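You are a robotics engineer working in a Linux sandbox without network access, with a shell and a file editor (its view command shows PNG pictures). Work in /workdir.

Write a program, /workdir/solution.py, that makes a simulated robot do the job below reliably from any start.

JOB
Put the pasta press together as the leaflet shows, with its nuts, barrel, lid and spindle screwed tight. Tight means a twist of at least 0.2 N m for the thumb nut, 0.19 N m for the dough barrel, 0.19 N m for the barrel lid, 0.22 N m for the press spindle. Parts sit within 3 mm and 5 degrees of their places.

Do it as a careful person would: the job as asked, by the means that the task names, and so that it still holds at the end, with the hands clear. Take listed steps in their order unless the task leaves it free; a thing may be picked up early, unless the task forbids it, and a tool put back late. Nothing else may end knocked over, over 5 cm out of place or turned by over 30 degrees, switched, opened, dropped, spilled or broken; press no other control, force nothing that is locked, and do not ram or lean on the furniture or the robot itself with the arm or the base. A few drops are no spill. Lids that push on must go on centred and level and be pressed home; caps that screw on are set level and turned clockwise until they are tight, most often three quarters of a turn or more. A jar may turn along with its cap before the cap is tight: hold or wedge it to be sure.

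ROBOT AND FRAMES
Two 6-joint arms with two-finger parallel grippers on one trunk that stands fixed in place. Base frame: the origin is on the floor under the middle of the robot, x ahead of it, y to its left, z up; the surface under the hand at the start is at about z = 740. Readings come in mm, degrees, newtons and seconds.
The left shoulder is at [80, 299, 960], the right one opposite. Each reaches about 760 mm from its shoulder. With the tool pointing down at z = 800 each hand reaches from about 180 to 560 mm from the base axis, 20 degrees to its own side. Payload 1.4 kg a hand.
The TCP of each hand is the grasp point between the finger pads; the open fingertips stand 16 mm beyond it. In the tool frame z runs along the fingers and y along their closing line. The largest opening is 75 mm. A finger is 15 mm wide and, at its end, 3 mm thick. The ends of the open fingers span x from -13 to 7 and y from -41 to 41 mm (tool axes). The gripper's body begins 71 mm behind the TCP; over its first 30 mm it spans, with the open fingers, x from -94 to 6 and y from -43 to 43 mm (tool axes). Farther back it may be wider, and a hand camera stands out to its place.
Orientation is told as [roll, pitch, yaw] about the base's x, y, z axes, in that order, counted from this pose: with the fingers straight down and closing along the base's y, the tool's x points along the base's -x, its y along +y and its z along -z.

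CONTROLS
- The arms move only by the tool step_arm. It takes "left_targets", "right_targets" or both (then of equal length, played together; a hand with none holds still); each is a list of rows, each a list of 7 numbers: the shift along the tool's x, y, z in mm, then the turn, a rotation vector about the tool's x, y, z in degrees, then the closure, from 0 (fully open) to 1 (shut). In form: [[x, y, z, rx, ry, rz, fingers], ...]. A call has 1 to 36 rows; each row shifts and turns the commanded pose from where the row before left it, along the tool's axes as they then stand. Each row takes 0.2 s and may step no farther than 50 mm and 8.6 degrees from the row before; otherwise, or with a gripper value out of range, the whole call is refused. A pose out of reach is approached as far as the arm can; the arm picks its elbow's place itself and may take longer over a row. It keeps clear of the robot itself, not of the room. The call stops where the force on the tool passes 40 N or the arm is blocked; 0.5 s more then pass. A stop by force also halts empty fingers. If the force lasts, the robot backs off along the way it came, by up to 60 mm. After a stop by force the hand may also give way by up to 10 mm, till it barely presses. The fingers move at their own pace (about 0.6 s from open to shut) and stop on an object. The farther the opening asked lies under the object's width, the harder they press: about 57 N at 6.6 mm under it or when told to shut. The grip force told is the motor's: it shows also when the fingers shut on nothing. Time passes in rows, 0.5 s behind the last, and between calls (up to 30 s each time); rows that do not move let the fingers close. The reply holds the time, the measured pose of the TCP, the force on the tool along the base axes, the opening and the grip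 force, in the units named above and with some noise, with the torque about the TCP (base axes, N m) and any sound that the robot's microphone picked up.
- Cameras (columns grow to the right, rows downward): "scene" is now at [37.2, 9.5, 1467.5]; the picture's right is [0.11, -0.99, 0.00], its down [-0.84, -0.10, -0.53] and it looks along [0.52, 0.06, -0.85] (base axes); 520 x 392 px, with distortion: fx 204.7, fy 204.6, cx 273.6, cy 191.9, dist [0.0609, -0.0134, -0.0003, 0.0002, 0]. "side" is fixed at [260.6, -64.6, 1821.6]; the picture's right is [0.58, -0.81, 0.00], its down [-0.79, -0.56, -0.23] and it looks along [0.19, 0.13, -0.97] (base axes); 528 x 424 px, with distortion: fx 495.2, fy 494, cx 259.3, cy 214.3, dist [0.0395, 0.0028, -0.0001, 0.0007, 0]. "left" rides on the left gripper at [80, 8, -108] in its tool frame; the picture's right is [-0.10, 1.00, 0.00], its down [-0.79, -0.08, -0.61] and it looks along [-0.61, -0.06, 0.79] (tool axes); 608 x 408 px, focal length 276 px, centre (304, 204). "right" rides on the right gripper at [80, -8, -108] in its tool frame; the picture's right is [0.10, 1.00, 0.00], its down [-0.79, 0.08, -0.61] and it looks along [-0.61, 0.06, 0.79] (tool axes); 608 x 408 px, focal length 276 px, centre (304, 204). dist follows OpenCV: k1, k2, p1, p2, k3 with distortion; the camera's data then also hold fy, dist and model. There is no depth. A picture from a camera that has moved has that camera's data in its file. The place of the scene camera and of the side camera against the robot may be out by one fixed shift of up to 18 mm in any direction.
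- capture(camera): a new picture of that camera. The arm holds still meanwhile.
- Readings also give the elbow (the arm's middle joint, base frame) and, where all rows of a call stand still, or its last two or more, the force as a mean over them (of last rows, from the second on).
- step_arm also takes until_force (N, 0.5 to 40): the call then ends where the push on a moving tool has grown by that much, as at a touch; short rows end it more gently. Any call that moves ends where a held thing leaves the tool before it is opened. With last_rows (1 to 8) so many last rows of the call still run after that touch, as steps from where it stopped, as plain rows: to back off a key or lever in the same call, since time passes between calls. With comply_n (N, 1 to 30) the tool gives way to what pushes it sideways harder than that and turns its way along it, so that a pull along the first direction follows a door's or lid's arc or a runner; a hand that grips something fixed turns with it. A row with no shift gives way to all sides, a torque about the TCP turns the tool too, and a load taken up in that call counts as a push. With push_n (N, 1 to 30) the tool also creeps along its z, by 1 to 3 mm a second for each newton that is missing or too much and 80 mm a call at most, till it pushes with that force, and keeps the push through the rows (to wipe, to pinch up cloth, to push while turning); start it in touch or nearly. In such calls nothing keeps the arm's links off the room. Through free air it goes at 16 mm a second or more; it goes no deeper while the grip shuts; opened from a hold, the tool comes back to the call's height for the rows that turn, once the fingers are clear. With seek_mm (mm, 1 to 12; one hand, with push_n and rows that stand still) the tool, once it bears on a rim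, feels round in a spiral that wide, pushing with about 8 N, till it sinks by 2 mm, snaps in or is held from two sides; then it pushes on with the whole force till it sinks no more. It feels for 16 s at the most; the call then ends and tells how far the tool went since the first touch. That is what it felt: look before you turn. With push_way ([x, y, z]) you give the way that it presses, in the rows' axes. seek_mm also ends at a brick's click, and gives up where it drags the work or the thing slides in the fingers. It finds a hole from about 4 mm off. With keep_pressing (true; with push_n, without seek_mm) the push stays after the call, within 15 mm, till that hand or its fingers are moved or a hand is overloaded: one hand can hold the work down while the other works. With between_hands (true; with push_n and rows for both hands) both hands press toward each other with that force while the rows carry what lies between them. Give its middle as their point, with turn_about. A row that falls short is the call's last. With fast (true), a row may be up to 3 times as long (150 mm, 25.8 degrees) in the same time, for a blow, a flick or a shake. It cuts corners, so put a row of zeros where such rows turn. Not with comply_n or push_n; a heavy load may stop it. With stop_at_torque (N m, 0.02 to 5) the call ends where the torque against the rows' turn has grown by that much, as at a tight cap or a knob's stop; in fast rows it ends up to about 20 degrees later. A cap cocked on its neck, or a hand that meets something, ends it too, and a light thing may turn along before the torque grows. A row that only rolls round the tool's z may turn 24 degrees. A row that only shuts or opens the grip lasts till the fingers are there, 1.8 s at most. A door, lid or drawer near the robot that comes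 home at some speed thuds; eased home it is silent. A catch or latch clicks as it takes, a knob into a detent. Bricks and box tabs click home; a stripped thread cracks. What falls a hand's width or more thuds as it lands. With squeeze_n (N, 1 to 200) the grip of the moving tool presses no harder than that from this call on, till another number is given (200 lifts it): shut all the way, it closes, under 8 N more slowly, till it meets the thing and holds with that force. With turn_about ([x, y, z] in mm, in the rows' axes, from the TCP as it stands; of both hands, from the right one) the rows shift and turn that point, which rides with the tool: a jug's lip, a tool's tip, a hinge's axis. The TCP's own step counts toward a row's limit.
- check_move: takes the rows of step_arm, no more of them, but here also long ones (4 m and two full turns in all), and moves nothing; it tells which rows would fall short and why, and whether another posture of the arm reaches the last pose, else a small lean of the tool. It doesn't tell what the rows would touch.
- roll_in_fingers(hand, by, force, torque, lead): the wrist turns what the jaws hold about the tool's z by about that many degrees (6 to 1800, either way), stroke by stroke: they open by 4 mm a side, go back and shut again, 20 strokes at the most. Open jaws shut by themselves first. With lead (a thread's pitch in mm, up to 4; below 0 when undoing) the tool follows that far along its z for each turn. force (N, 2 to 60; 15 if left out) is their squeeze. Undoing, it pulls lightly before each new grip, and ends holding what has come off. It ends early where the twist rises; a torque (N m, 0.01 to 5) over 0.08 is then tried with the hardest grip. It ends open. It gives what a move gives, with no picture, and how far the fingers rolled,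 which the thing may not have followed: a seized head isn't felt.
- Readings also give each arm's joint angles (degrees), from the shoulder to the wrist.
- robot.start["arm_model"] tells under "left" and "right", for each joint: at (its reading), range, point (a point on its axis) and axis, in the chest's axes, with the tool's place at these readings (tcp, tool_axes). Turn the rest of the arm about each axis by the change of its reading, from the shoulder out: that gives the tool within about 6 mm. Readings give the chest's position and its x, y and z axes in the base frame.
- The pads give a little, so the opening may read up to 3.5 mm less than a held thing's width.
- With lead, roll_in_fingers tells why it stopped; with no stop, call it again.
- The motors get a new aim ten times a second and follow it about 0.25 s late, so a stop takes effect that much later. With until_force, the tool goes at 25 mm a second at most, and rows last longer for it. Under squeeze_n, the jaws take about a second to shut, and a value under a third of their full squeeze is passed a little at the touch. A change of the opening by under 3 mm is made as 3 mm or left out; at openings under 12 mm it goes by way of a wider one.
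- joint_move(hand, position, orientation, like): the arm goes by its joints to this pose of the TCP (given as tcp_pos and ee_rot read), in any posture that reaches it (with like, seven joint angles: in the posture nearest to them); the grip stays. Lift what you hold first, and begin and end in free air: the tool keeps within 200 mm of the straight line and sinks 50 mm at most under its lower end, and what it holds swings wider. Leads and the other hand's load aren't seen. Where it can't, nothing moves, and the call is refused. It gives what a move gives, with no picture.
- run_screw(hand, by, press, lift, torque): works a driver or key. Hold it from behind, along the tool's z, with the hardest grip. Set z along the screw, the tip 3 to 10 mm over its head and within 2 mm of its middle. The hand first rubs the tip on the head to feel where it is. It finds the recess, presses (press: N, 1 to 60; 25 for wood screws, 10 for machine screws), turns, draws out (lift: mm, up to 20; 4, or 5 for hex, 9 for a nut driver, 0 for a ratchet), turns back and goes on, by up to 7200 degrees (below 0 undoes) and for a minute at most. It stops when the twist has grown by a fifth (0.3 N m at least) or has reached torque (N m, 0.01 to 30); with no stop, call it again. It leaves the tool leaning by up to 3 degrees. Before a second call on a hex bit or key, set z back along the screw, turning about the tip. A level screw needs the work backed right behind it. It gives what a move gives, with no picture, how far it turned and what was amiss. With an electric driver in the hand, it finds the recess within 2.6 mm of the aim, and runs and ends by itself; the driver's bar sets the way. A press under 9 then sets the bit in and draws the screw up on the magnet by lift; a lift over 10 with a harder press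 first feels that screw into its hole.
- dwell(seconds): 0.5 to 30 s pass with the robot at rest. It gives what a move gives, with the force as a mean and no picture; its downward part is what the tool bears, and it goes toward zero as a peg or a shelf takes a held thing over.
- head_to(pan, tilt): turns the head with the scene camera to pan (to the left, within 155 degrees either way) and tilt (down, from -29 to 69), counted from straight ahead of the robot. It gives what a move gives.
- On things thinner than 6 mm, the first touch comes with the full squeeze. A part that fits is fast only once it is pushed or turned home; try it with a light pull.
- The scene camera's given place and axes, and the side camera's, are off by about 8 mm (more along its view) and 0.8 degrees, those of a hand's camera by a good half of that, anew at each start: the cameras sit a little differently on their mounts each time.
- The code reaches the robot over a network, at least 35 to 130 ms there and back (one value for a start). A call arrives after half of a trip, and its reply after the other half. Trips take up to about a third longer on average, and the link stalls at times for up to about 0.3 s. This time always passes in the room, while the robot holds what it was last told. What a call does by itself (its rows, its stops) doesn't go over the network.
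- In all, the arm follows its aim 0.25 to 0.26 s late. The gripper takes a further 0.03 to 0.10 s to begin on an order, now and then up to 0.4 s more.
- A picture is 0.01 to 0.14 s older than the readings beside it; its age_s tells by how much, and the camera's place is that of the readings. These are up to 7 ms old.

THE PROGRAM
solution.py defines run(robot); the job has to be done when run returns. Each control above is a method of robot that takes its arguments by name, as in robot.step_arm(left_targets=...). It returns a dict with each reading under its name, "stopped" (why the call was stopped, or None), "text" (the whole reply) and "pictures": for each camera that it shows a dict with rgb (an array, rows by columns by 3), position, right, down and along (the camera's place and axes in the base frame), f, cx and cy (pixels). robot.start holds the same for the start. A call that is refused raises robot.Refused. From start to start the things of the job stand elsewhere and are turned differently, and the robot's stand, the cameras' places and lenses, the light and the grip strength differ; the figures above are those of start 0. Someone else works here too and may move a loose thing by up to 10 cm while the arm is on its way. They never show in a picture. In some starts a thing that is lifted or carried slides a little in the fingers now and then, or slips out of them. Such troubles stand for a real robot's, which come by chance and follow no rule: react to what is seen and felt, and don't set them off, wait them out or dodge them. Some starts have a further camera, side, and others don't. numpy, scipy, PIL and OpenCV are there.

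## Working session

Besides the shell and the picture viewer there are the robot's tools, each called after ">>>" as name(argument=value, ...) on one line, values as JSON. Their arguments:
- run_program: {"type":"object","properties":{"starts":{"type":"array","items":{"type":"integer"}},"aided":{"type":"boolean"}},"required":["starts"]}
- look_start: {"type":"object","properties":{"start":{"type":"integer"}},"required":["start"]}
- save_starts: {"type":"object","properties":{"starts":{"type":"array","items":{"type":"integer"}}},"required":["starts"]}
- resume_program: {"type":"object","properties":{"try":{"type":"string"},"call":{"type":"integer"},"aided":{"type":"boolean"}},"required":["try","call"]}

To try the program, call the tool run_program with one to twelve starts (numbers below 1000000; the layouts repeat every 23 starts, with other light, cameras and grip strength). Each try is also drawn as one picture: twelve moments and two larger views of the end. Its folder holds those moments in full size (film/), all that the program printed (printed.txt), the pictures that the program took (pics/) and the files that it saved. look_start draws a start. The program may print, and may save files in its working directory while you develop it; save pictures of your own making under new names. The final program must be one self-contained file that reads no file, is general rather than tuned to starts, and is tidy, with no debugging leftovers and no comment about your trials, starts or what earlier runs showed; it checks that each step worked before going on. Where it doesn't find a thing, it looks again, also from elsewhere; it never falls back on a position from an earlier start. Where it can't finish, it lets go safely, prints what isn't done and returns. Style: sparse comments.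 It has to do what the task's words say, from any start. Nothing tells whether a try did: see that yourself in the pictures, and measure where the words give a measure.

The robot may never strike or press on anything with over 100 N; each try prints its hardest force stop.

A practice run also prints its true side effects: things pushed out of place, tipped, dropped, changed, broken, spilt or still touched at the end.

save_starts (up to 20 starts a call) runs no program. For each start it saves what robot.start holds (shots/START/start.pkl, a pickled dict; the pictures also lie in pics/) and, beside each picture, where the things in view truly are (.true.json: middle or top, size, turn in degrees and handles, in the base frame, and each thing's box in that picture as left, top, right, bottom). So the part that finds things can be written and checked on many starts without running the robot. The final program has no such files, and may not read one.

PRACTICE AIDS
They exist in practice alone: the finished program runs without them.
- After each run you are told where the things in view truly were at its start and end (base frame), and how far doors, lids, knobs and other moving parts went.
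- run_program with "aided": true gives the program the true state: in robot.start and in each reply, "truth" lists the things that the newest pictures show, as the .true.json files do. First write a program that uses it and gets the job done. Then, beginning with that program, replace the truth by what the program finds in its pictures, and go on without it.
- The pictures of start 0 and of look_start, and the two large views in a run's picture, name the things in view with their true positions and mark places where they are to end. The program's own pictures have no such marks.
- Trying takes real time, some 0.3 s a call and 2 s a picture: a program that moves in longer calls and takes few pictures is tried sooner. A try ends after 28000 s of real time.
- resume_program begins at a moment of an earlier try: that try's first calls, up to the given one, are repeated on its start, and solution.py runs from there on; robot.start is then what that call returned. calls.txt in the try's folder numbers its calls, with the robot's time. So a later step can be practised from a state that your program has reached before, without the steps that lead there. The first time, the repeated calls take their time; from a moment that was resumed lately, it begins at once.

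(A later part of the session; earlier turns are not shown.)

```bash
cd /workdir/dev; cat src/d_finding.py src/e_arm.py
```

```text
# ---------------------------------------------------------------- finding things

def annulus(inner, outer):
    reach = int(outer / CELL) + 1
    r = CELL * np.hypot(*np.mgrid[-reach:reach + 1, -reach:reach + 1])
    kernel = np.float32(ramp(r - inner, -1, 1) * ramp(outer - r, -1, 1) if inner else ramp(outer - r, -1, 1))
    return kernel / kernel.sum()


def hints(pic, shape):
    """Places on the table where the picture has the colours of a shape."""
    def share(name, inner, outer, z):
        kernel = annulus(inner, outer)
        seen = cv2.filter2D(pic.from_above(pic.clear, TABLE + z), -1, kernel)
        return cv2.filter2D(pic.from_above(pic.colour(name) * pic.clear, TABLE + z), -1, kernel) / (255 * np.maximum(seen, .7))

    score = np.prod([share(*patch) for patch in shape.patches], 0)
    name, _, outer, z = shape.patches[0]
    if name != "wood":
        score *= 1 - .9 * share(name, 1.2 * outer + 7, 1.2 * outer + 15, z)
    score = cv2.GaussianBlur(score, (0, 0), 1)
    cells = np.argwhere((score == cv2.dilate(score, np.ones((13, 13)))) & (score > .25))
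    return sorted(((score[tuple(c)], MAP_CORNER + CELL * c) for c in cells), key=lambda hint: -hint[0])[:8]


def likeness(world, pic, shape, T, slack, frames):
    """How well a shape near the frame T explains a picture, with the shift that it asks for; None if unseen."""
    A = inv(pic.camera) @ T
    middle = apply(A, [[0, 0, shape.patches[0][3]]])
    if not 40 < middle[0, 2] < 600 or norm(pic.pixels(middle) - pic.centre) > 330:
        return None
    X, u, n = pic.edges(shape, A)
    blockers = world.blockers(frames, A, shape)
    shown = pic.visible(X, blockers)
    if shown.mean() < .65:
        return None
    step, support = pic.best_shift(u[shown], n[shown], np.eye(2) * (slack * pic.f / middle[0, 2]) ** 2)

    def share(name, inner, outer, z, blockers):
        spots = np.vstack([circle(inner + (outer - inner) * k, 12, 60 * k) for k in (.2, .5, .8)])
        X = apply(A, np.c_[spots, np.full(len(spots), z)])
        X = X[pic.visible(X, blockers)]
        return pic.sample(pic.colour(name), pic.pixels(X) + step).mean() / 255 if len(X) >= 6 else .6

    colours = min(share(*patch, blockers) for patch in shape.patches)
    ground = share("wood", shape.radius + 5, shape.radius + 15, 0, blockers + [(shape, A)])
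    top = apply(pic.camera, middle[0])
    step = (pic.on_plane(pic.pixels(middle)[0] + step, top[2]) - top)[:2]
    return max(support, 0) * (.25 + .75 * colours) * ramp(ground, 0, .6), step


def standing(xy, yaw=0):
    return frame(rz(yaw), [xy[0], xy[1], TABLE])


def verdict(world, scenes, shape, xy, yaw, slack):
    """The score of a place over all pictures, and the place made better."""
    fits = [fit for pic, frames in scenes if (fit := likeness(world, pic, shape, standing(xy, yaw), slack, frames))]
    if not fits:
        return 0, xy, yaw
    scores = np.array([fit[0] for fit in fits])
    score = (scores ** 2).sum() / (scores.sum() + .1) * min(1, .3 + np.mean(scores > .2))
    return score, xy + np.average([fit[1] for fit in fits], 0, scores ** 3 + 1e-9), yaw


def best_turn(world, pics, shape, xy, slack):
    scenes = [(pic, {}) for pic in sorted(pics, key=lambda pic: norm(pic.camera[:2, 3] - xy))[:10]]
    yaws = np.arange(0, shape.period, 4)
    rough = max((verdict(world, scenes, shape, xy, yaw, slack) for yaw in yaws), key=lambda v: v[0])
    return max((verdict(world, scenes, shape, xy, rough[2] + d, slack) for d in range(-2, 3)), key=lambda v: v[0])[2]


def candidates(world, pics, kind, slack):
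    """Likely places of one kind of part, as (score, xy, yaw)."""
    shape, scenes = SHAPES[kind], [(pic, world.scene(pic)) for pic in pics]
    taken = [(world.pose(t)[:2, 3], t.shape.core) for t in world.things if t.known and t.parent is None]
    tried, found = [], []
    for _, xy, pic in sorted(((*hint, pic) for pic in pics for hint in hints(pic, shape)), key=lambda h: -h[0]):
        if any(norm(xy - p) < r for p, r in taken) or sum(norm(xy - p) < 6 + slack for p in tried) > 1:
            continue
        tried.append(xy)
        yaws = np.arange(0, shape.period or 1, max(shape.period // 18, 1))
        score, xy, yaw = max((verdict(world, [(pic, {})], shape, xy, yaw, 2.5) for yaw in yaws), key=lambda v: v[0])
        if score > .15:
            found.append(verdict(world, scenes, shape, xy, yaw, slack))
    return found


def locate(world, pics, slack, least=.3):
    """Gives the things whose places are not known the best free candidates."""
    kinds = {t.kind for t in world.things if not t.known}
    found = [(*c, kind) for kind in kinds for c in candidates(world, pics, kind, slack)]
    taken = []
    for score, xy, yaw, kind in sorted(found, key=lambda c: -c[0]):
        shape, missing = SHAPES[kind], [t for t in world.all(kind) if not t.known]
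        if missing and score > least and all(norm(xy - p) > .8 * (r + shape.core) for p, r in taken):
            yaw = heading(world.pose(missing[0])[:, 0])
            if shape.period:
                yaw += wrap(best_turn(world, pics, shape, xy, 1.5) - yaw, shape.period)
            world.stand(missing[0], xy, yaw, slack + 1)
            taken.append((xy, shape.core))


def calibrate(world, pics):
    """Learns the arms' errors and the parts' places together, beginning with the base's red disc."""
    def go_through():
        for pic in sorted(pics, key=lambda pic: norm(pic.camera[:3, 3] - world.pose(base)[:3, 3])):
            world.observe(pic)

    base = world.one("base")
    for pic in pics:
        world.observe(pic)
    spots = [xy for pic in pics for score, xy in hints(pic, DISC)[:1] if score > .5]
    if not spots:
        return
    base.shape = DISC
    world.stand(base, np.median(spots, 0), 0, 25)
    for slack, least in ((5, .45), (2, .3), (1.5, .3)):
        go_through()
        go_through()
        locate(world, pics, slack, least)
        world.doubt(.3)
        if slack == 2:
            base.shape, xy = SHAPES["base"], world.pose(base)[:2, 3]
            world.stand(base, xy, best_turn(world, pics, base.shape, xy, 1), 2, 2)
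    go_through()


# ---------------------------------------------------------------- clearance

@cache
def gripper_balls(gap):
    """Balls (x, y, z, radius) in the tool frame that fill the fingers, the gripper's body and the camera."""
    balls = []
    for z in (14.5, 9, 3, -4, -12, -21, -31, -42, -54):
        radius = np.interp(-z, [-15, 16, 53], [1.5, 3.2, 11.5])
        far = np.interp(-z, [-16.5, 2, 48, 64], [-3, -18, -48, -58])
        count = int((8 - far) / max(1.6 * radius, 6)) + 2
        balls += [(x, s * (gap / 2 + radius), z, radius)
                  for x in np.linspace(far + radius, 8 - radius, count) for s in (1, -1)]
    wide = max(gap / 2 + 24, 45) - 16
    balls += [(x, y, z, 17) for x in (-8, -32, -56, -79) for y in np.linspace(-wide, wide, 5) for z in (-80, -98)]
    balls += [(-44, 0, z, 42) for z in (-125, -160)] + [(20, 0, -115, 18), (48, 0, -120, 22)]
    balls += [(76, y, -116, 25) for y in (-14, 0, 14)]
    return np.array(balls)


def part_balls(shape, T):
    rims = [np.c_[circle(outer, int(np.clip(outer / 1.5, 6, 24))) + [x, y], np.zeros(int(np.clip(outer / 1.5, 6, 24)))]
            + [0, 0, z] for x, y, _, outer, foot, top in shape.tubes for z in (foot, top)]
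    points = apply(T, np.vstack(rims))
    return np.c_[points, np.zeros(len(points))]


BODY = (-9840, 0, 0, 10000, 0, 861)  # the robot's own stand, as one wide tube


def obstacles(world, but=()):
    """The things that are not held, as upright tubes in the base frame."""
    tubes = [BODY] + world.strangers
    for thing in world.things:
        if thing.known and thing not in but and thing.parent not in (1, -1):
            T = world.pose(thing)
            tubes += [(*apply(T, [x, y, 0])[:2], inner, outer, T[2, 3] + foot, T[2, 3] + top)
                      for x, y, inner, outer, foot, top in thing.shape.tubes]
    return np.array(tubes).reshape(-1, 6)


def clearance(balls, tubes):
    low, high = balls[:, :3].min(0) - 50, balls[:, :3].max(0) + 50
    tubes = tubes[(tubes[:, :2] + tubes[:, 3:4] > low[:2]).all(1) & (tubes[:, :2] - tubes[:, 3:4] < high[:2]).all(1)]
    balls = balls[balls[:, 2] - balls[:, 3] < tubes[:, 5].max(initial=0) + 30]
    if not len(balls):
        return 999.0
    r = norm(balls[:, None, :2] - tubes[:, :2], axis=2)
    across = np.maximum(r - tubes[:, 3], np.where(tubes[:, 2] > 0, tubes[:, 2] - r, -999))
    along = np.maximum(tubes[:, 4] - balls[:, 2:3], balls[:, 2:3] - tubes[:, 5])
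    apart = np.hypot(np.maximum(across, 0), np.maximum(along, 0)) + np.minimum(np.maximum(across, along), 0)
    return (apart - balls[:, 3:]).min()


def between(A, B, share):
    return frame(turn(share * turn_of(B[:3, :3] @ A[:3, :3].T)) @ A[:3, :3], (1 - share) * A[:3, 3] + share * B[:3, 3])


def raised(T, by):
    return shift(0, 0, by) @ T


def backed(T, by):
    """The tool's frame drawn back along its fingers and, the more it leans, upward."""
    return raised(T @ shift(0, 0, -by), .4 * by * norm(T[:2, 2]))


def spun(T, axis, angle):
    """The frame T turned clockwise about an upright axis."""
    return shift(*axis[:2], 0) @ frame(rz(-angle)) @ shift(*-axis[:2], 0) @ T


# ---------------------------------------------------------------- moving an arm

class Arm:
    """Moves one arm in true coordinates and works against its joints' friction."""
    PULSE_GAIN = np.array([.6, .75, .6, .55, .45, .5])
    TRAIL = np.array([.3, 1.3, 1.05, 1.4, 1.05, .95])  # how far a moving joint trails its command
    GIVE = np.array([0, .025, .07, .31, .31, .31])  # degrees for each N mm of load per degree
    WEIGHTS = dict(plate=3.5, nut=.5, die=1.5, barrel=2.5, lid=.8, spindle=1.5, dish=.5, piston=.4, leg=.1)

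    def __init__(self, rig, name):
        self.rig, self.world, self.name, self.side = rig, rig.world, name, SIDES[name]
        self.breakaway = np.array([1.05, 2.3, 1.7, 1.8, 1.55, 1.4])  # the pulse that just moves a resting joint
        self.opening, self.held, self.taken_by = 75.0, None, None
        self.q = self.aim = self.gap = self.force = self.moment = self.squeeze = None

    def read(self, reply):
        R = Rotation.from_euler("xyz", reply[self.name + "_ee_rot"], degrees=True).as_matrix() @ DOWN
        q = inverse(self.side, frame(R, reply[self.name + "_tcp_pos"]))
        if q is None or q[2] < BEND + 8:
            j = reply[self.name + "_joint angles"]
            q = np.array([-self.side * j[0], j[1], j[3], j[4], self.side * (90 - j[5]), -self.side * j[6]])
        self.q, self.gap, self.squeeze = q, reply[self.name + "_finger_gap"], reply[self.name + "_gripper_force"]
        self.force, self.moment = np.array(reply[self.name + "_force"]), np.array(reply[self.name + "_moment"])
        if self.aim is None:
            self.aim = q

    def tool(self):
        return self.world.tool(self.side, self.q, self.q - self.aim)

    def joints(self, T, lag=np.zeros(6), rounds=3):
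        """The readings at which the tool truly is at T; None out of reach."""
        near = T @ inv(self.tool()) @ forward(self.side, self.q)
        for _ in range(rounds):
            q = inverse(self.side, near)
            if q is None:
                return None
            near = near @ inv(self.world.tool(self.side, q, lag)) @ T
        return inverse(self.side, near)

    def holding(self, q):
        """The command at which the joints rest at q."""
        if self.held:
            middle = apply(self.world.local(self.held), UP * self.held.shape.height / 2)
            q = q + self.GIVE * self.WEIGHTS[self.held.kind] * self.rates(middle, q)[2]
        return q - [0, .3, .15, 0, 0, 0]

    @staticmethod
    def drag(q):
        """The shoulder's friction grows as the arm stretches out."""
        return np.eye(6)[1] * 1.1 * (levers(q)[0] - .7)

    def balls(self, q, T, gap, load=None):
        elbow, first, second, nominal = links(self.side, q)
        own = gripper_balls(round(gap))
        limb = [first + k * (elbow - first) for k in (0, .2, .4, .7)] + [second]
        balls = [np.c_[apply(T, own[:, :3]), own[:, 3]], np.c_[apply(T @ inv(nominal), limb), np.full(5, 48)]]
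        if load:
            balls.append(part_balls(load.shape, T @ self.world.local(load)))
        return np.vstack(balls)

    def row_count(self, start, end, most=7.8):
        D = inv(forward(self.side, start)) @ forward(self.side, end)
        return int(max(norm(D[:3, 3]) / 44, norm(turn_of(D[:3, :3])) / most, abs(end - start).max() / most)) + 1

    def send(self, aims, opening=None, **options):
        """Plays joint aims, a row each unless they lie too far apart. Returns why it stopped, if it did.

        A new opening is set first, with the arm at rest."""
        rows = []
        for i, aim in enumerate(aims if opening is None else [self.holding(self.q)] * 2 + list(aims)):
            if i == 1 and opening is not None:
                self.opening = opening
            aim = np.clip(aim, LOWEST - 1.7, HIGHEST + 1.7)
            count = self.row_count(self.aim, aim, 20 if options.get("fast") else 7.8)
            for q in np.linspace(self.aim, aim, count + 1)[1:]:
                D, self.aim = inv(forward(self.side, self.aim)) @ forward(self.side, q), q
                rows.append([*map(float, D[:3, 3]), *map(float, turn_of(D[:3, :3])), 1 - self.opening / 75])
        for i in range(0, len(rows), 36):
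            reply = self.rig.call("step_arm", **{self.name + "_targets": rows[i:i + 36]}, **options)
            stopped = reply["stopped"] or ("out of reach" in reply["text"] and "out of reach")
            if stopped:
                TRACE("send stopped", [line for line in reply["text"].splitlines() if "reach" in line], self.force, self.moment)
                self.sync()
                return stopped
        return None

    def sync(self):
        """Makes the commanded pose known again; any stop resets it, for both arms."""
        self.aim = np.clip(self.q, LOWEST, HIGHEST)
        T = forward(self.side, self.aim)
        angles = Rotation.from_matrix(T[:3, :3] @ DOWN).as_euler("xyz", degrees=True)
        self.rig.call("joint_move", hand=self.name, position=T[:3, 3].tolist(), orientation=angles.tolist())

    def follow(self, path, **options):
        """Goes through joint readings, each joint led by as much as it trails. Tells if the twist stopped it."""
        for _ in range(2):
            aims, at, ways = [], self.q, np.zeros(6)
            for q in path:
                ways = np.where(abs(q - at) > .04, np.sign(q - at), ways)
                aims.append(self.holding(q) + ways * (self.TRAIL + self.drag(q)))
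                at = q
            stopped = self.send(aims + aims[-1:], **options)
            if not stopped or "stop_at_torque" in options and "torque" in stopped:
                return bool(stopped)
            if stopped != "out of reach":
                break
            path = path[np.argmin([norm(q - self.q) for q in path]):]
        raise Setback(f"the {self.name} arm was stopped: {stopped}")

    def line(self, start, goal, step):
        D = inv(start) @ goal
        count = int(max(norm(D[:3, 3]) / step, norm(turn_of(D[:3, :3])) / 7)) + 1
        return [self.near(between(start, goal, k / count)) for k in range(1, count + 1)]

    def arc(self, start, axis, angle, step):
        """Joint readings that turn the tool clockwise about an upright axis, beginning gently."""
        angles = np.cumsum(np.minimum(5 * np.arange(1, 40), step))
        angles = np.sign(angle) * np.r_[angles[angles < abs(angle) - 2], abs(angle)]
        return [self.near(spun(start, axis, a)) for a in angles]

    def glide(self, goal, step=15):
        self.follow(self.line(self.tool(), goal, step))

    def near(self, T):
        """Joint readings for T or, out of reach, for a pose drawn in and leaning forward."""
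        out = rz(heading(T[:3, 3] - shoulder(self.side)))
        for k in range(25):
            q = self.joints(frame(out @ ry(-2 * k) @ out.T @ T[:3, :3], T[:3, 3] - 4 * k * out[:, 0]), rounds=2)
            if spare(q) > 0:
                return q
        raise Setback("no posture comes near the goal")

    def travel(self, goal):
        """Goes up, across and down to the goal, clear of all that is known."""
        def column(T, top):
            count = int(np.ceil((top - T[2, 3]) / 30))
            return [self.near(raised(T, by)) for by in np.linspace(0, top - T[2, 3], count + 1)]

        start, tubes, best = self.tool(), obstacles(self.world), None
        for rise in (0, 25, 50, 80, 110, 145, 180, 220):
            top = min(max(start[2, 3], goal[2, 3]) + rise, 1060)
            up, down = column(start, max(top, start[2, 3])), column(goal, max(top, goal[2, 3]))[::-1]
            way = norm(forward(self.side, up[-1])[:3, 3] - forward(self.side, down[0])[:3, 3])
            count = int(max(way / 14, abs(up[-1] - down[0]).max() / 4)) + 1
            room = min(clearance(self.balls(q, self.world.tool(self.side, q, np.zeros(6)),
                                            max(self.gap, self.opening), self.held), tubes)
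                       for q in np.linspace(up[-1], down[0], count + 1))
            if best is None or room > best[0]:
                best = room, up[1:] + list(np.linspace(up[-1], down[0], count // 3 + 2)[1:]) + down[1:]
            if room > 20 or (room > 3 and way < 15 and count < 3):
                break
        self.follow(best[1])

    def rates(self, point, q):
        """How a point on the tool and the tool's axes move with each joint."""
        T = forward(self.side, q)
        moved = [forward(self.side, q + .1 * unit) for unit in np.eye(6)]
        return np.array([np.r_[apply(M, point) - apply(T, point), turn_of(M[:3, :3] @ T[:3, :3].T)] for M in moved]).T * 10

    def pulse(self, change):
        """Moves joints by a fraction of a degree with a one-row pulse, and leaves them at rest."""
        before, wanted = self.q, abs(change) > .05
        size = np.sign(change) * wanted * (self.breakaway + self.drag(before) + np.minimum(abs(change) / self.PULSE_GAIN, 3))
        rest = self.holding(before)
        aims = [rest + size, rest + change * wanted]
        if self.row_count(self.aim, aims[0]) + self.row_count(*aims) > 2:
            aims = [rest]
            for joints in ([1, 1, 0, 0, 0, 0], [0, 0, 1, 0, 1, 0], [0, 0, 0, 1, 0, 1]):
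                aims += [aims[-1] + size * joints, aims[-1] + change * wanted * joints]
        if self.send(aims) not in (None, "out of reach"):
            raise Setback(f"the {self.name} arm was stopped")
        excess = ((self.q - before) * np.sign(change) - abs(change)) / (abs(change) + .25)
        self.breakaway = np.clip(self.breakaway - .3 * wanted * np.clip(excess, -1, 1), .8, 3)

    def settle(self, goal, point=(0, 0, 0), across=1.0, along=1.5, twist=3.0, tilt=1.2, tries=7, dip=0):
        """Brings a point on the tool to where it is with the tool at goal, or so that a dip will."""
        limits = np.array([across, across, along, tilt, tilt, twist])
        for _ in range(tries):
            T, J = self.tool(), self.rates(point, self.q)
            error = np.r_[apply(goal, point) - apply(T, point), turn_of(goal[:3, :3] @ T[:3, :3].T)]
            if dip:
                error[:2] -= J[:2, 1] * error[2] / J[2, 1]
                error[2:] -= J[2:, 1] * -dip / J[2, 1]
            TRACE("settle", error)
            if max(norm(error[:2]) / across, *(abs(error[2:]) / limits[2:])) < 1:
                return True
            weighted, effort = J / limits[:, None], np.diag([3, 1.5, 1.8, .8, .5, .5]) ** 2
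            change = np.linalg.solve(weighted.T @ weighted + effort / max(1, norm(error / limits) / 3) ** 2,
                                     weighted.T @ (error / limits))
            if abs(change).max() > 1.5:
                self.follow([self.q + change])
            else:
                self.pulse(change)
        return False

    def dip(self, depth):
        """Lowers the tool by the shoulder joint alone; the other joints rest in their friction."""
        change = np.eye(6)[1] * -depth / self.rates((0, 0, 0), self.q)[2, 1]
        self.follow(np.linspace(self.q, self.q + change, int(abs(depth) / 3) + 2)[1:])

    def relax(self):
        """Takes the command back to where the arm stands."""
        self.send([self.holding(self.q)] * 2)

    def grip(self, opening):
        self.send([], opening)

    def grips(self, slack=4.5):
        """Whether the shut fingers stand as far apart as the thing that they came for is wide."""
        return max(self.taken_by.hold.width - slack, 1) < self.gap < self.taken_by.hold.width + 3

    def look(self):
        shot = self.rig.call("capture", camera=self.name)["pictures"][self.name]
        return Picture(shot, self.side, self.q, self.q - self.aim, self.gap)


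class Rig:
    def __init__(self, robot):
        self.robot, self.world = robot, World()
        self.arms = [Arm(self, name) for name in SIDES]
        for arm in self.arms:
            arm.read(robot.start)

    def call(self, control, **arguments):
        try:
            reply = getattr(self.robot, control)(**arguments)
        except self.robot.Refused as refusal:
            raise Setback(f"{control} was refused: {refusal}") from refusal
        if "left_tcp_pos" in reply:
            for arm in self.arms:
                arm.read(reply)
        return reply
```

```bash
cd /workdir/dev; cat src/f_plans.py src/g_hands.py
```

```text
# ---------------------------------------------------------------- planning

PINCH = np.array([-1.0, 0, 7])  # the middle of the pads' ends, in the tool frame

# The ways to hold each part: the height of the pinch, the width there, the opening to come with, the side of the
# fingers that the dish's middle lies on, and how far short the fingers stop.
Hold = namedtuple("Hold", "pinch width opening wall short", defaults=[0, 0])
HOLDS = dict(base=[Hold(48, 8, 34)], dish=[Hold(20, 3.6, 22, 1), Hold(20, 3.6, 22, -1)], leg=[Hold(48, 21.8, 44)],
             plate=[Hold(19.5, 51, 61)], nut=[Hold(13.5, 26.6, 48)], die=[Hold(19.5, 43, 64)],
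             barrel=[Hold(58, 57.6, 75)], piston=[Hold(37, 14, 36)], lid=[Hold(13, 58, 75)],
             spindle=[Hold(48, 26, 48), Hold(44, 66, 75, short=5)])
# The heights of a part's foot over the table where it meets its place and where it sits, and how far it is led in.
Part = namedtuple("Part", "mouth seat guided")
PARTS = dict(dish=Part(17, 14, 3), leg=Part(95, 14, 81), plate=Part(95, 74, 21), nut=Part(95, 82, 0),
             die=Part(92, 82, 8), barrel=Part(92, 82, 0), piston=Part(159, 100, 38), lid=Part(159, 149, 0),
             spindle=Part(171, 145, 18))
# For each thread: its pitch and length, how far the hand turns to either side, and how far it rises to turn back.
Thread = namedtuple("Thread", "pitch length sweep lift")
THREADS = dict(nut=Thread(1.25, 7.5, 104, 0), barrel=Thread(2, 5, 104, 0), lid=Thread(2, 5, 104, 0),
               spindle=Thread(1.5, 8.3, 90, 16))
TURNED_IN = ("nut", "barrel", "lid")  # these find their threads only while they turn
TILTS = (0, 10, 20, 30, 38, 45, 51, 56, 60, 63, 66)

Grip = namedtuple("Grip", "yaw tilt hold")
Move = namedtuple("Move", "cost arm thing take put target")


def grip_frame(foot, grip):
    """The tool's frame when it pinches an upright part."""
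    R, point, wall = pointing(grip.yaw, grip.tilt), foot + grip.hold.pinch * UP, grip.hold.wall
    if wall:
        R, point = R @ rx(-11 * wall), point - 46.9 * wall * R[:, 1]
    return frame(R, point - R @ (PINCH + grip.hold.short * UP))


def ease(arm, frames, gap, tubes):
    """The cost of standing at these tool frames, from the posture and the room left; inf if it cannot be."""
    cost, room = 0, 99
    for T in frames:
        q = arm.joints(T, rounds=1)
        if spare(q) < 1:
            return np.inf
        balls = arm.balls(q, T, gap)
        room = min(room, clearance(balls, tubes), 3 * (balls[:, 2] - balls[:, 3] - TABLE).min() + 5)
        cost = max(cost, 1 - ramp(spare(q), 0, 14) + (q[5] / 150) ** 2 + (q[4] / 50) ** 2)
    return cost + 4 * (1 - ramp(room, 0, 14)) ** 2 if room > 1 else np.inf


def yaws_at(arm, point):
    return heading(point - shoulder(arm.side)) + np.arange(-96, 97, 12)


def overhung(world, thing):
    """Whether a rising part would meet the handle of the standing spindle."""
    spindle, rim = world.one("spindle"), part_balls(thing.shape, world.pose(thing))[:, :2]
    return thing is not spindle and spindle in loose_things(world) and gaps_to(world, spindle, rim).min() < 6


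def plan_takes(arm, thing, tilts):
    """For each way of holding a thing, the grips that take it, as (cost, grip), the best first."""
    world, kind = arm.world, thing.kind
    T, tubes = world.pose(thing), obstacles(world, [thing])
    handle = obstacles(world, [t for t in world.things if t is not thing])[-4:]

    def cost(grip):
        G, extra = grip_frame(T[:3, 3], grip), ((grip.tilt - 10) / 28) ** 2
        near = tubes
        if by_ends(grip.hold):
            extra += 9
        elif kind == "spindle":
            extra, near = extra + (wrap(grip.yaw - heading(T[:, 0]), 180) / 26) ** 4, np.vstack([tubes, handle])
        return extra + max(ease(arm, [G, backed(G, 25), backed(G, 55)], grip.hold.opening, near),
                           ease(arm, [G, raised(G, 25)], grip.hold.width, tubes))

    def by_ends(hold):
        return kind == "spindle" and hold.width > 60

    for tilt, hold in product(() if overhung(world, thing) else tilts, HOLDS[kind]):
        yaws = heading(T[:, 1]) + np.array([0, 180]) if by_ends(hold) else yaws_at(arm, T[:3, 3])
        yield sorted((cost(grip), grip) for grip in (Grip(yaw, tilt, hold) for yaw in yaws))


def plan_move(arm, thing, targets, holds):
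    """The best way for an arm to set a thing at one of the target frames, given the ways to take it."""
    world, kind, part = arm.world, thing.kind, PARTS[thing.kind]
    tubes, best = obstacles(world, [thing]), Move(np.inf, arm, thing, None, None, targets[0])

    def put_cost(grip, target, fitted):
        foot = target[:3, 3] + UP * fitted * max(part.mouth - part.seat - 9, 0)
        G = grip_frame(foot, grip)
        frames = [G, raised(G, 14)] + [backed(G, 35)] * (grip.tilt > 0)
        if fitted and kind in TURNED_IN:
            frames.append(grip_frame(foot + 8 * UP, grip._replace(yaw=heading(foot - shoulder(arm.side)))))
        elif fitted and part.guided > 9:
            deep = raised(G, 9 - part.guided)
            frames += [deep, backed(deep, 30), backed(deep, 65)]
        return ease(arm, frames, min(grip.hold.width + 10, 75), tubes)

    for takes, target in product(holds, targets):
        fitted = target[2, 3] > TABLE + 1
        if kind == "plate":
            pairs = [(cost, take, take.yaw + heading(target[:, 0]) - take_yaw(arm, thing, take) + k)
                     for cost, take in takes for k in (0, 120, 240)]
        else:
            pairs = [(*takes[0], yaw) for yaw in yaws_at(arm, target[:3, 3])[-3 * (fitted and kind in TURNED_IN):]]
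        for cost, take, yaw in pairs:
            put = take._replace(yaw=yaw)
            if cost < best.cost and (cost := cost + put_cost(put, target, fitted)) < best.cost:
                best = Move(cost, arm, thing, take, put, target)
    return best


def take_yaw(arm, thing, take):
    """The heading of a thing at the moment when it is taken."""
    T = arm.world.pose(thing)
    return heading((grip_frame(UP, take) @ T if thing is arm.held else T)[:, 0])


def trail(middle, rod, goal):
    """The ways of a rod and of the base's middle when that rod is pulled straight till the middle is at goal."""
    end = rod + goal - middle
    for _ in range(4):
        rods, tail, middles = np.linspace(rod, end, 13), rod + (middle - rod) * 1.9, []
        for p in rods:
            tail = p + (tail - p) * norm(middle - rod) * 1.9 / norm(tail - p)
            middles.append(p + (tail - p) / 1.9)
        end = end + goal - middles[-1]
    return rods, np.array(middles)


def map_cells():
    return MAP_CORNER + CELL * np.dstack(np.mgrid[:MAP_SIZE[0], :MAP_SIZE[1]])


def cell_of(xy):
    return tuple(np.clip(np.round((xy - MAP_CORNER) / CELL).astype(int), 0, np.subtract(MAP_SIZE, 1)).T)


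def free_table(world, pics):
    """For each cell of the map, how far the table round it bears nothing but known things."""
    wood = sum(pic.from_above(np.uint8(pic.colour("wood") > 128) * pic.clear, TABLE) for pic in pics)
    seen = sum(pic.from_above(pic.clear, TABLE) for pic in pics)
    free, cells = wood > np.maximum(.25 * seen, .5), map_cells()
    for thing in world.things:
        if thing.known:
            free |= norm(cells - world.pose(thing)[:2, 3], axis=2) < thing.shape.radius + 10 + .4 * thing.shape.height
    free = cv2.morphologyEx(np.uint8(free), cv2.MORPH_CLOSE, np.ones((5, 5)))
    taken = (free == 0) & (seen > .5) & (cells[..., 0] > 260)
    world.strangers = [(*xy, 0, 8, TABLE, TABLE + 50) for xy in cells[::6, ::6][
        (taken & (cv2.dilate(free, np.ones((13, 13))) > 0))[::6, ::6]]]
    return CELL * cv2.distanceTransform(np.pad(free, 1), cv2.DIST_L2, 5)[1:-1, 1:-1]


def reach(side, xy):
    return norm(xy - shoulder(side)[:2], axis=-1)


def loose_things(world):
    return [t for t in world.things if t.known and t.parent is None and t.kind != "base"]


def gaps_to(world, thing, points):
    """How far each point of the table lies from a thing's outline."""
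    T = world.pose(thing)
    return np.min([norm(points - apply(T, [x, y, 0])[:2], axis=-1) - r for x, y, _, r, _, _ in thing.shape.tubes], 0)


def corridor(world, site):
    """Where the base's middle may pass on its way to the site."""
    B = world.pose(world.one("base"))
    rod = max(apply(B, np.c_[RODS, np.zeros(3)])[:, :2], key=lambda p: (p - B[:2, 3]) @ (site - B[:2, 3]))
    return np.vstack([np.linspace(B[:2, 3], site, 13), trail(B[:2, 3], rod, site)[1]])


def in_the_way(world, way, margin=14, margin_at_end=24):
    def blocks(gaps):
        return gaps.min() < min(DISC.radius + margin, gaps[0] - 2) or gaps[-1] < DISC.radius + margin_at_end
    return [t for t in loose_things(world) if blocks(gaps_to(world, t, way))]


def plan_site(world, free):
    """Where to bring the base so that both arms can work over it with the fingers straight down."""
    middle = world.pose(world.one("base"))[:2, 3]

    def cost(site):
        way, far = corridor(world, site), [reach(side, site) for side in (1, -1)]
        if free[cell_of(way)].min() < min(DISC.radius + 10, free[cell_of(middle)] - 3):
            return np.inf
        return (sum(dict(holder=50, spindle=6).get(t.kind, 1) for t in in_the_way(world, way))
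                + max(min(far) - 360, 0) / 5 + min(max(max(far) - 405, 0) / 12, 8) + norm(site - middle) / 150)

    sites = np.mgrid[290:440:10, -300:301:10].reshape(2, -1).T.astype(float)
    return min((site for site in sites if 320 < min(reach(1, site), reach(-1, site)) < 380), key=cost)


def spare_spots(world, free, thing, near, sides, way=None):
    """Bare spots on the table for a thing, the best first; the arms on these sides are to reach them."""
    spots = np.mgrid[200:620:15, -620:540:15].reshape(2, -1).T.astype(float)
    room = np.min([free[cell_of(spots)] + 10] + [gaps_to(world, t, spots) for t in world.things
                                                 if t.known and t.parent is None and t is not thing], 0)
    press = world.pose(world.one("base"))[None, :2, 3] if way is None else way
    room = np.minimum(room, norm(spots[:, None] - press, axis=2).min(1) - DISC.radius - 25) - thing.shape.radius
    cost = 5 * (1 - ramp(room, 10, 65)) ** 2 + norm(spots - near, axis=1) / 400
    cost += sum(np.maximum(abs(reach(side, spots) - 370) - 60, 0) / 35 for side in sides)
    return [spots[i] for i in np.argsort(cost) if room[i] > 20 and (thing.parent or norm(spots[i] - near) > 40)]


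def plan_haul(arms, site):
    """The best next pull at one of the base's rods: (cost, arm, grip, the rod's way)."""
    world = arms[0].world
    base = world.one("base")
    B, tubes, best = world.pose(base), obstacles(world, [base]), (np.inf, None, None, None)
    middle, rods = B[:2, 3], apply(B, np.c_[RODS, np.zeros(3)])
    left = norm(site - middle)
    lead = np.r_[(site - middle) * 60 / left, 0]  # the soft arm is commanded this far ahead
    for short, (i, rod) in product([k for k in (0, 15, 30, 50, 80, 120, 170) if k < .7 * left], enumerate(rods)):
        if (rod[:2] - middle) @ (site - middle) < 15 * left and left - short > 70:
            continue
        way, middles = trail(middle, rod[:2], site + (middle - site) * short / left)
        if in_the_way(world, middles, 6, 6) or abs(norm(middles[-1] - site) - short) > 5:
            continue
        way, swerve = np.c_[way, np.full(len(way), rod[2])], norm(middles - np.linspace(*middles[[0, -1]], 13), axis=1).max()
        others = np.vstack([tubes] + [[*p[:2], 0, 4, TABLE, TABLE + 95] for p in np.delete(rods, i, 0)])
        for arm, tilt, aside in product(arms, (5, 15, 25, 33, 40), range(-45, 46, 15)):
            grip = Grip(heading(way[6] - shoulder(arm.side)) + aside, tilt, HOLDS["base"][0])
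            G, cost = grip_frame(rod, grip), (short > 0) + short / 80 + (tilt / 40) ** 2 + swerve / 20
            for frames, gap, near in (([G, backed(G, 30), backed(G, 60)], 34, others),
                                      ([grip_frame(p, grip) for p in way[3::3]], 30, tubes),
                                      ([grip_frame(way[-1] + lead, grip)], 8, np.array([BODY]))):
                cost += ease(arm, frames, gap, near) if cost < best[0] else 0
            best = min(best, (cost, arm, grip, way), key=lambda plan: plan[0])
    return best


# ---------------------------------------------------------------- looking, taking and putting

# Poses from which the left hand looks over the table: x, y, z, yaw, tilt. The right hand mirrors them.
SURVEY = [(290, 380, 1000, 5, 0), (400, 400, 980, -70, 12), (440, 400, 990, 15, 12), (530, 280, 990, 0, 28),
          (470, 110, 990, -10, 24), (400, 120, 970, 45, 10), (270, 170, 1000, 10, 0), (330, 150, 1000, -35, 0),
          (280, 110, 990, -80, 0)]
PARK = (230, 500, 1000, 45, 0)
GAZE = np.array([-.61, 0, .79])  # where the camera looks, past the TCP


def station(side, x, y, z, yaw, tilt):
    return frame(pointing(side * yaw, tilt), [x, side * y, z])


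def levelled(T):
    return frame(rz(heading(T[:, 0])), T[:3, 3])


def seen(thing):
    return (thing.match or 0) >= .5


class Hands(Rig):
    def __init__(self, robot):
        super().__init__(robot)
        self.free = self.active = self.busy = None
        self.rounds = self.hauls = 0

    def use(self, arm):
        """Parks the other arm."""
        if arm is not self.active:
            if self.active:
                self.active.travel(station(self.active.side, *PARK))
            self.active = arm
            arm.sync()

    def look(self, arm, turned=None):
        """Takes a picture and learns from it; one thing in it may have been turned."""
        pic = arm.look()
        if turned and turned.shape.period and turned.kind != "base":
            self.world.find_heading(pic, turned)
        self.world.observe(pic)
        SHOW(self, pic)
        return pic

    def survey(self):
        """Looks over the whole table, each time from other places, and finds what is not known."""
        world, pics = self.world, []
        change = np.array([-15, 20, 0, 12, 3]) * (0, 1, -1)[self.rounds % 3]
        self.rounds += 1
        for arm in self.arms:
            self.use(arm)
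            arm.opening = 75
            for pose in SURVEY + [PARK]:
                arm.travel(station(arm.side, *(pose + change)))
                pics.append(arm.look() if self.free is None else self.look(arm))
        if self.free is None:
            calibrate(world, pics)
            if world.one("base").known:
                self.free = free_table(world, pics)
        else:
            self.pick_out(pics)

    def pick_out(self, pics):
        world = self.world
        missing = [t for t in world.things if not t.known]
        locate(world, pics, 2)
        found = [t for t in missing if t.known]
        for pic in pics if found else ():
            world.observe(pic)
        world.strangers = [s for s in world.strangers if all(gaps_to(world, t, np.array(s[:2])) > 30 for t in found)]
        TRACE("picked out", [(t.kind, t.known and self.world.pose(t)[:2, 3]) for t in missing])

    def views(self, arm, point, distance, turned=None):
        """Pictures of a point from several sides."""
        self.use(arm)
        arm.opening, tubes = 75, obstacles(self.world)
        for aside in (0, -40, 40, -80, 80):
            R = pointing(heading(point - shoulder(arm.side)) + aside)
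            T = frame(R, point - distance * R @ GAZE)
            if reach(arm.side, T[:2, 3]) > 215:
                q = arm.near(T)
                if clearance(arm.balls(q, self.world.tool(arm.side, q, np.zeros(6)), 75), tubes) > 12:
                    arm.travel(T)
                    yield self.look(arm, turned)

    def nearest_arm(self, point):
        return min(self.arms, key=lambda arm: reach(arm.side, point[:2]) - 90 * (arm is self.active))

    def inspect(self, thing):
        """Measures anew how a part sits on the press; tells whether it is seen there."""
        top = apply(self.world.pose(thing), UP * thing.shape.height)
        self.world.loosen(thing, [1, 1, 3, 2, 2, 4 * (thing.shape.period > 0)])
        for _ in self.views(self.nearest_arm(top), top, 60 + .5 * (TABLE + 160 - top[2]), thing):
            if seen(thing):
                return True
        return False

    def refind(self, thing):
        """Looks for a thing round where it was, then all over the table."""
        last, pics = np.r_[self.world.pose(thing)[:2, 3], TABLE], []
        thing.known = False
        for pic in self.views(self.nearest_arm(last), last, 285):
            pics.append(pic)
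            if len(pics) > 1:
                self.pick_out(pics)
            if thing.known:
                return
        self.survey()
        if not thing.known:
            raise Setback(f"the {thing.kind} was not found")

    def sight(self, arm, thing, spread=0):
        """Looks at a thing from where the arm stands."""
        self.world.loosen(thing, [spread, spread, 0, 0, 0, spread * (thing.shape.period > 0)])
        self.look(arm, spread and thing)
        if not seen(thing):
            raise Setback(f"the {thing.kind} is not where it was")

    def come_to(self, arm, thing, grip, foot=(0, 0, 0), far=55):
        """Brings the open fingers round a thing."""
        def goal():
            T = self.world.pose(thing)
            turned = wrap(heading(T[:, 0]) - planned, 180) if thing.kind == "spindle" else 0
            return grip_frame(apply(T, foot), grip._replace(yaw=grip.yaw + turned))

        planned = heading(self.world.pose(thing)[:, 0])
        self.use(arm)
        self.busy, arm.taken_by, arm.opening = thing, grip, grip.hold.opening
        arm.travel(backed(goal(), far))
        self.sight(arm, thing, 2)
        arm.glide(backed(goal(), far / 2))
        self.sight(arm, thing)
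        arm.settle(backed(goal(), far / 2), PINCH, across=3, along=6, twist=5, tilt=2.5, tries=4)
        arm.glide(goal(), step=8)
        arm.settle(goal(), PINCH, across=2, along=2.5, twist=4, tilt=1.5, tries=4)
        self.sight(arm, thing)
        arm.settle(goal(), PINCH, across=1.2, along=1.5, twist=4)

    def take(self, move):
        world, arm, thing, grip = self.world, move.arm, move.thing, move.take
        self.come_to(arm, thing, grip)
        L = inv(arm.tool()) @ world.pose(thing)
        TRACE("take", thing.kind, "pinch at", apply(L, [0, 0, grip.hold.pinch]), "lean", turn_of(L[:3, :3] @ (inv(grip_frame(UP, grip)) @ levelled(world.pose(thing)))[:3, :3].T))
        arm.grip(0)
        TRACE("gap", arm.gap, arm.squeeze)
        if not arm.grips():
            raise Setback(f"the {thing.kind} is not between the fingers")
        spot = grip.hold.pinch * UP - 46.9 * grip.hold.wall * inv(L)[:3, 1] * [1, 1, 0]
        L = shift(0, -apply(L, spot)[1], 0) @ L
        world.place(thing, L, [2, 1, 1.5, 3, 2, 2] if grip.hold.wall else [.7, .6, .5, 1.5, 1.2, 1.5], arm.side)
        arm.held = thing
        arm.follow([arm.near(raised(arm.tool(), by)) for by in (8, 20, 35)])
        self.check_hold(arm)

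    def check_hold(self, arm):
        """Makes sure that the thing is still held, and finds where it lies in the fingers."""
        world, thing = self.world, arm.held
        if not arm.grips(6):
            raise Setback(f"the {thing.kind} slipped out")
        world.loosen(thing, [.3, .1, .3, .3, .8, .3])
        pic = self.look(arm)
        for size in (1, 2.5):
            if (thing.match or 0) < .6:
                TRACE("SLID?", thing.match)
                world.loosen(thing, size * np.array([2, .3, 3, 1, 5, 2]))
                world.observe(pic)
        TRACE("held", thing.match, world.local(thing)[:3, 3], turn_of(world.local(thing)[:3, :3] @ thing.axes.T), arm.gap, "truth", TRUTH(thing.kind))
        if not seen(thing):
            raise Setback(f"the {thing.kind} is not seen in the fingers")

    def carrying(self, move, target):
        """The tool's frame that has the held thing upright at the target."""
        L = self.world.local(move.thing)
        yaw = heading((grip_frame(UP, move.put) @ L)[:, 0])
        if move.thing.kind == "plate":
            yaw += wrap(heading(target[:, 0]) - yaw, 120)
        return frame(rz(yaw), target[:3, 3]) @ inv(L)

    def let_go(self, arm):
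        """Opens the fingers; returns the thing's last frame."""
        thing, arm.held = arm.held, None
        T = arm.tool() @ self.world.local(thing)
        self.world.stand(thing, T[:2, 3], heading(T[:, 0]), 1.5)
        arm.relax()
        arm.grip(min(arm.taken_by.hold.width + 16, 75))
        return T

    def withdraw(self, arm, by=65):
        start = arm.tool()
        arm.follow([arm.near(backed(start, k)) for k in np.linspace(0, by, int(by / 12) + 1)[1:]])

    def set_down(self, move):
        arm, thing = move.arm, move.thing
        arm.travel(raised(self.carrying(move, move.target), 25))
        self.check_hold(arm)
        goal = raised(self.carrying(move, move.target), 5)
        arm.glide(goal, step=8)
        arm.settle(goal, self.world.local(thing)[:3, 3], across=6, along=3, twist=15)
        arm.dip((arm.tool() @ self.world.local(thing))[2, 3] - TABLE + 2)
        TRACE("set down", (arm.tool() @ self.world.local(thing))[:3, 3], lean(arm.tool() @ self.world.local(thing)))
        self.let_go(arm)
        self.withdraw(arm)
        self.sight(arm, thing)

    def plan_aside(self, arm, thing, holds, sides=(), way=None):
        """A move to a bare spot that this arm and the arms on these sides reach."""
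        T = arm.tool() @ self.world.local(thing) if thing is arm.held else self.world.pose(thing)
        best = Move(np.inf, arm, thing, None, None, None)
        for rank, spot in enumerate(spare_spots(self.world, self.free, thing, T[:2, 3], {arm.side, *sides}, way)[:20:4]):
            move = plan_move(arm, thing, [standing(spot, heading(T[:, 0]))], holds)
            cost = move.cost + .2 * rank + sum(max(reach(side, spot) - 430, 0) / 30 for side in sides)
            if cost < best.cost:
                best = move._replace(cost=cost)
            if best.cost < 2 + .4 * rank:
                break
        return best

    def set_aside(self, thing, sides=(), way=None):
        """Moves a thing to a bare spot or, if it is hemmed in, one of its neighbours."""
        xy = self.world.pose(thing)[:2, 3]
        near = [t for t in loose_things(self.world)
                if t.kind in PARTS and t is not thing and gaps_to(self.world, t, xy) < thing.shape.radius + 90]
        for part in [thing] + sorted(near, key=lambda t: gaps_to(self.world, t, xy)):
            move = min((self.plan_aside(arm, part, list(plan_takes(arm, part, TILTS)), sides, way) for arm in self.arms),
                       key=lambda m: m.cost)
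            TRACE("ASIDE", part.kind, move.cost, move.arm.name, move.take, move.put, None if move.target is None else move.target[:2, 3])
            if move.cost < np.inf:
                self.take(move)
                self.set_down(move)
                return
        raise Setback(f"there is no way to move the {thing.kind}")

    def free_hand(self):
        """Sets down what the working hand holds and draws it back."""
        arm = self.active
        thing = arm.held
        arm.sync()
        if thing and arm.grips(8):
            move = self.plan_aside(arm, thing, [[(0, arm.taken_by)]])
            if move.cost == np.inf:
                raise Setback(f"there is no place for the {thing.kind}")
            self.set_down(move)
            return
        if thing:
            self.let_go(arm)
        elif arm.opening < arm.gap + 5 < 75:
            arm.grip(min(arm.gap + 18, 75))
        if arm.tool()[2, 3] < 985:
            self.withdraw(arm, 75)

    def haul(self, site):
        """Pulls the base toward the site by one of its rods."""
        world, base = self.world, self.world.one("base")
        cost, arm, grip, way = plan_haul(self.arms, site)
        if cost == np.inf:
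            raise Setback("no rod of the base can be reached")
        TRACE("HAUL", cost, arm.name, grip, way[0], way[-1])
        foot = apply(inv(world.pose(base)), way[0])
        self.come_to(arm, base, grip, foot, 62)
        arm.grip(0)
        if not arm.grips():
            raise Setback("the rod is not between the fingers")
        goal, start, lag = grip_frame(way[-1], grip), arm.tool(), np.zeros(6)
        for q in arm.line(start, goal, 18) + [arm.near(goal)] * 4:
            if (goal - arm.tool())[:2, 3] @ (goal - start)[:2, 3] < 5 * norm((goal - start)[:2, 3]):
                break
            if arm.send(np.linspace(arm.aim, q + lag, 4)[1:]):
                break
            lag = np.clip(arm.aim - arm.q, -15, 15)
        TRACE("hauled", arm.tool()[:3, 3], goal[:3, 3], lag, arm.force)
        arm.relax()
        B = world.pose(base)
        world.stand(base, B[:2, 3] + apply(arm.tool(), PINCH)[:2] - way[0, :2], heading(B[:, 0]), 0)
        arm.grip(30)
        self.withdraw(arm, 80)
        self.refind(base)
        TRACE("base now", world.pose(base)[:2, 3], heading(world.pose(base)[:, 0]), TRUTH("base"))

    def bring_base(self):
        """Clears a way for the base and pulls it to where both arms can work over it."""
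        world, base, site = self.world, self.world.one("base"), None
        for _ in range(14):
            middle = world.pose(base)[:2, 3]
            near, far = sorted(reach(side, middle) for side in (1, -1))
            there = middle[0] > 255 and 300 < near < 378 + 3 * max(self.hauls - 4, 0) and far < 405 + 15 * self.hauls
            if site is None and not there:
                site = plan_site(world, self.free)
            way = middle[None] if there else corridor(world, site)
            blockers = [t for t in in_the_way(world, way, margin_at_end=16 if there else 24) if t.kind in PARTS]
            TRACE("SITE", site, there, [t.kind for t in blockers])
            if blockers:
                self.set_aside(min(blockers, key=lambda t: world.pose(t)[0, 3]), way=way)
            elif there:
                return
            else:
                self.hauls += 1
                self.haul(site)
            CHECKPOINT(self, "bring_base")
        raise Setback("the base does not come to its site")
```

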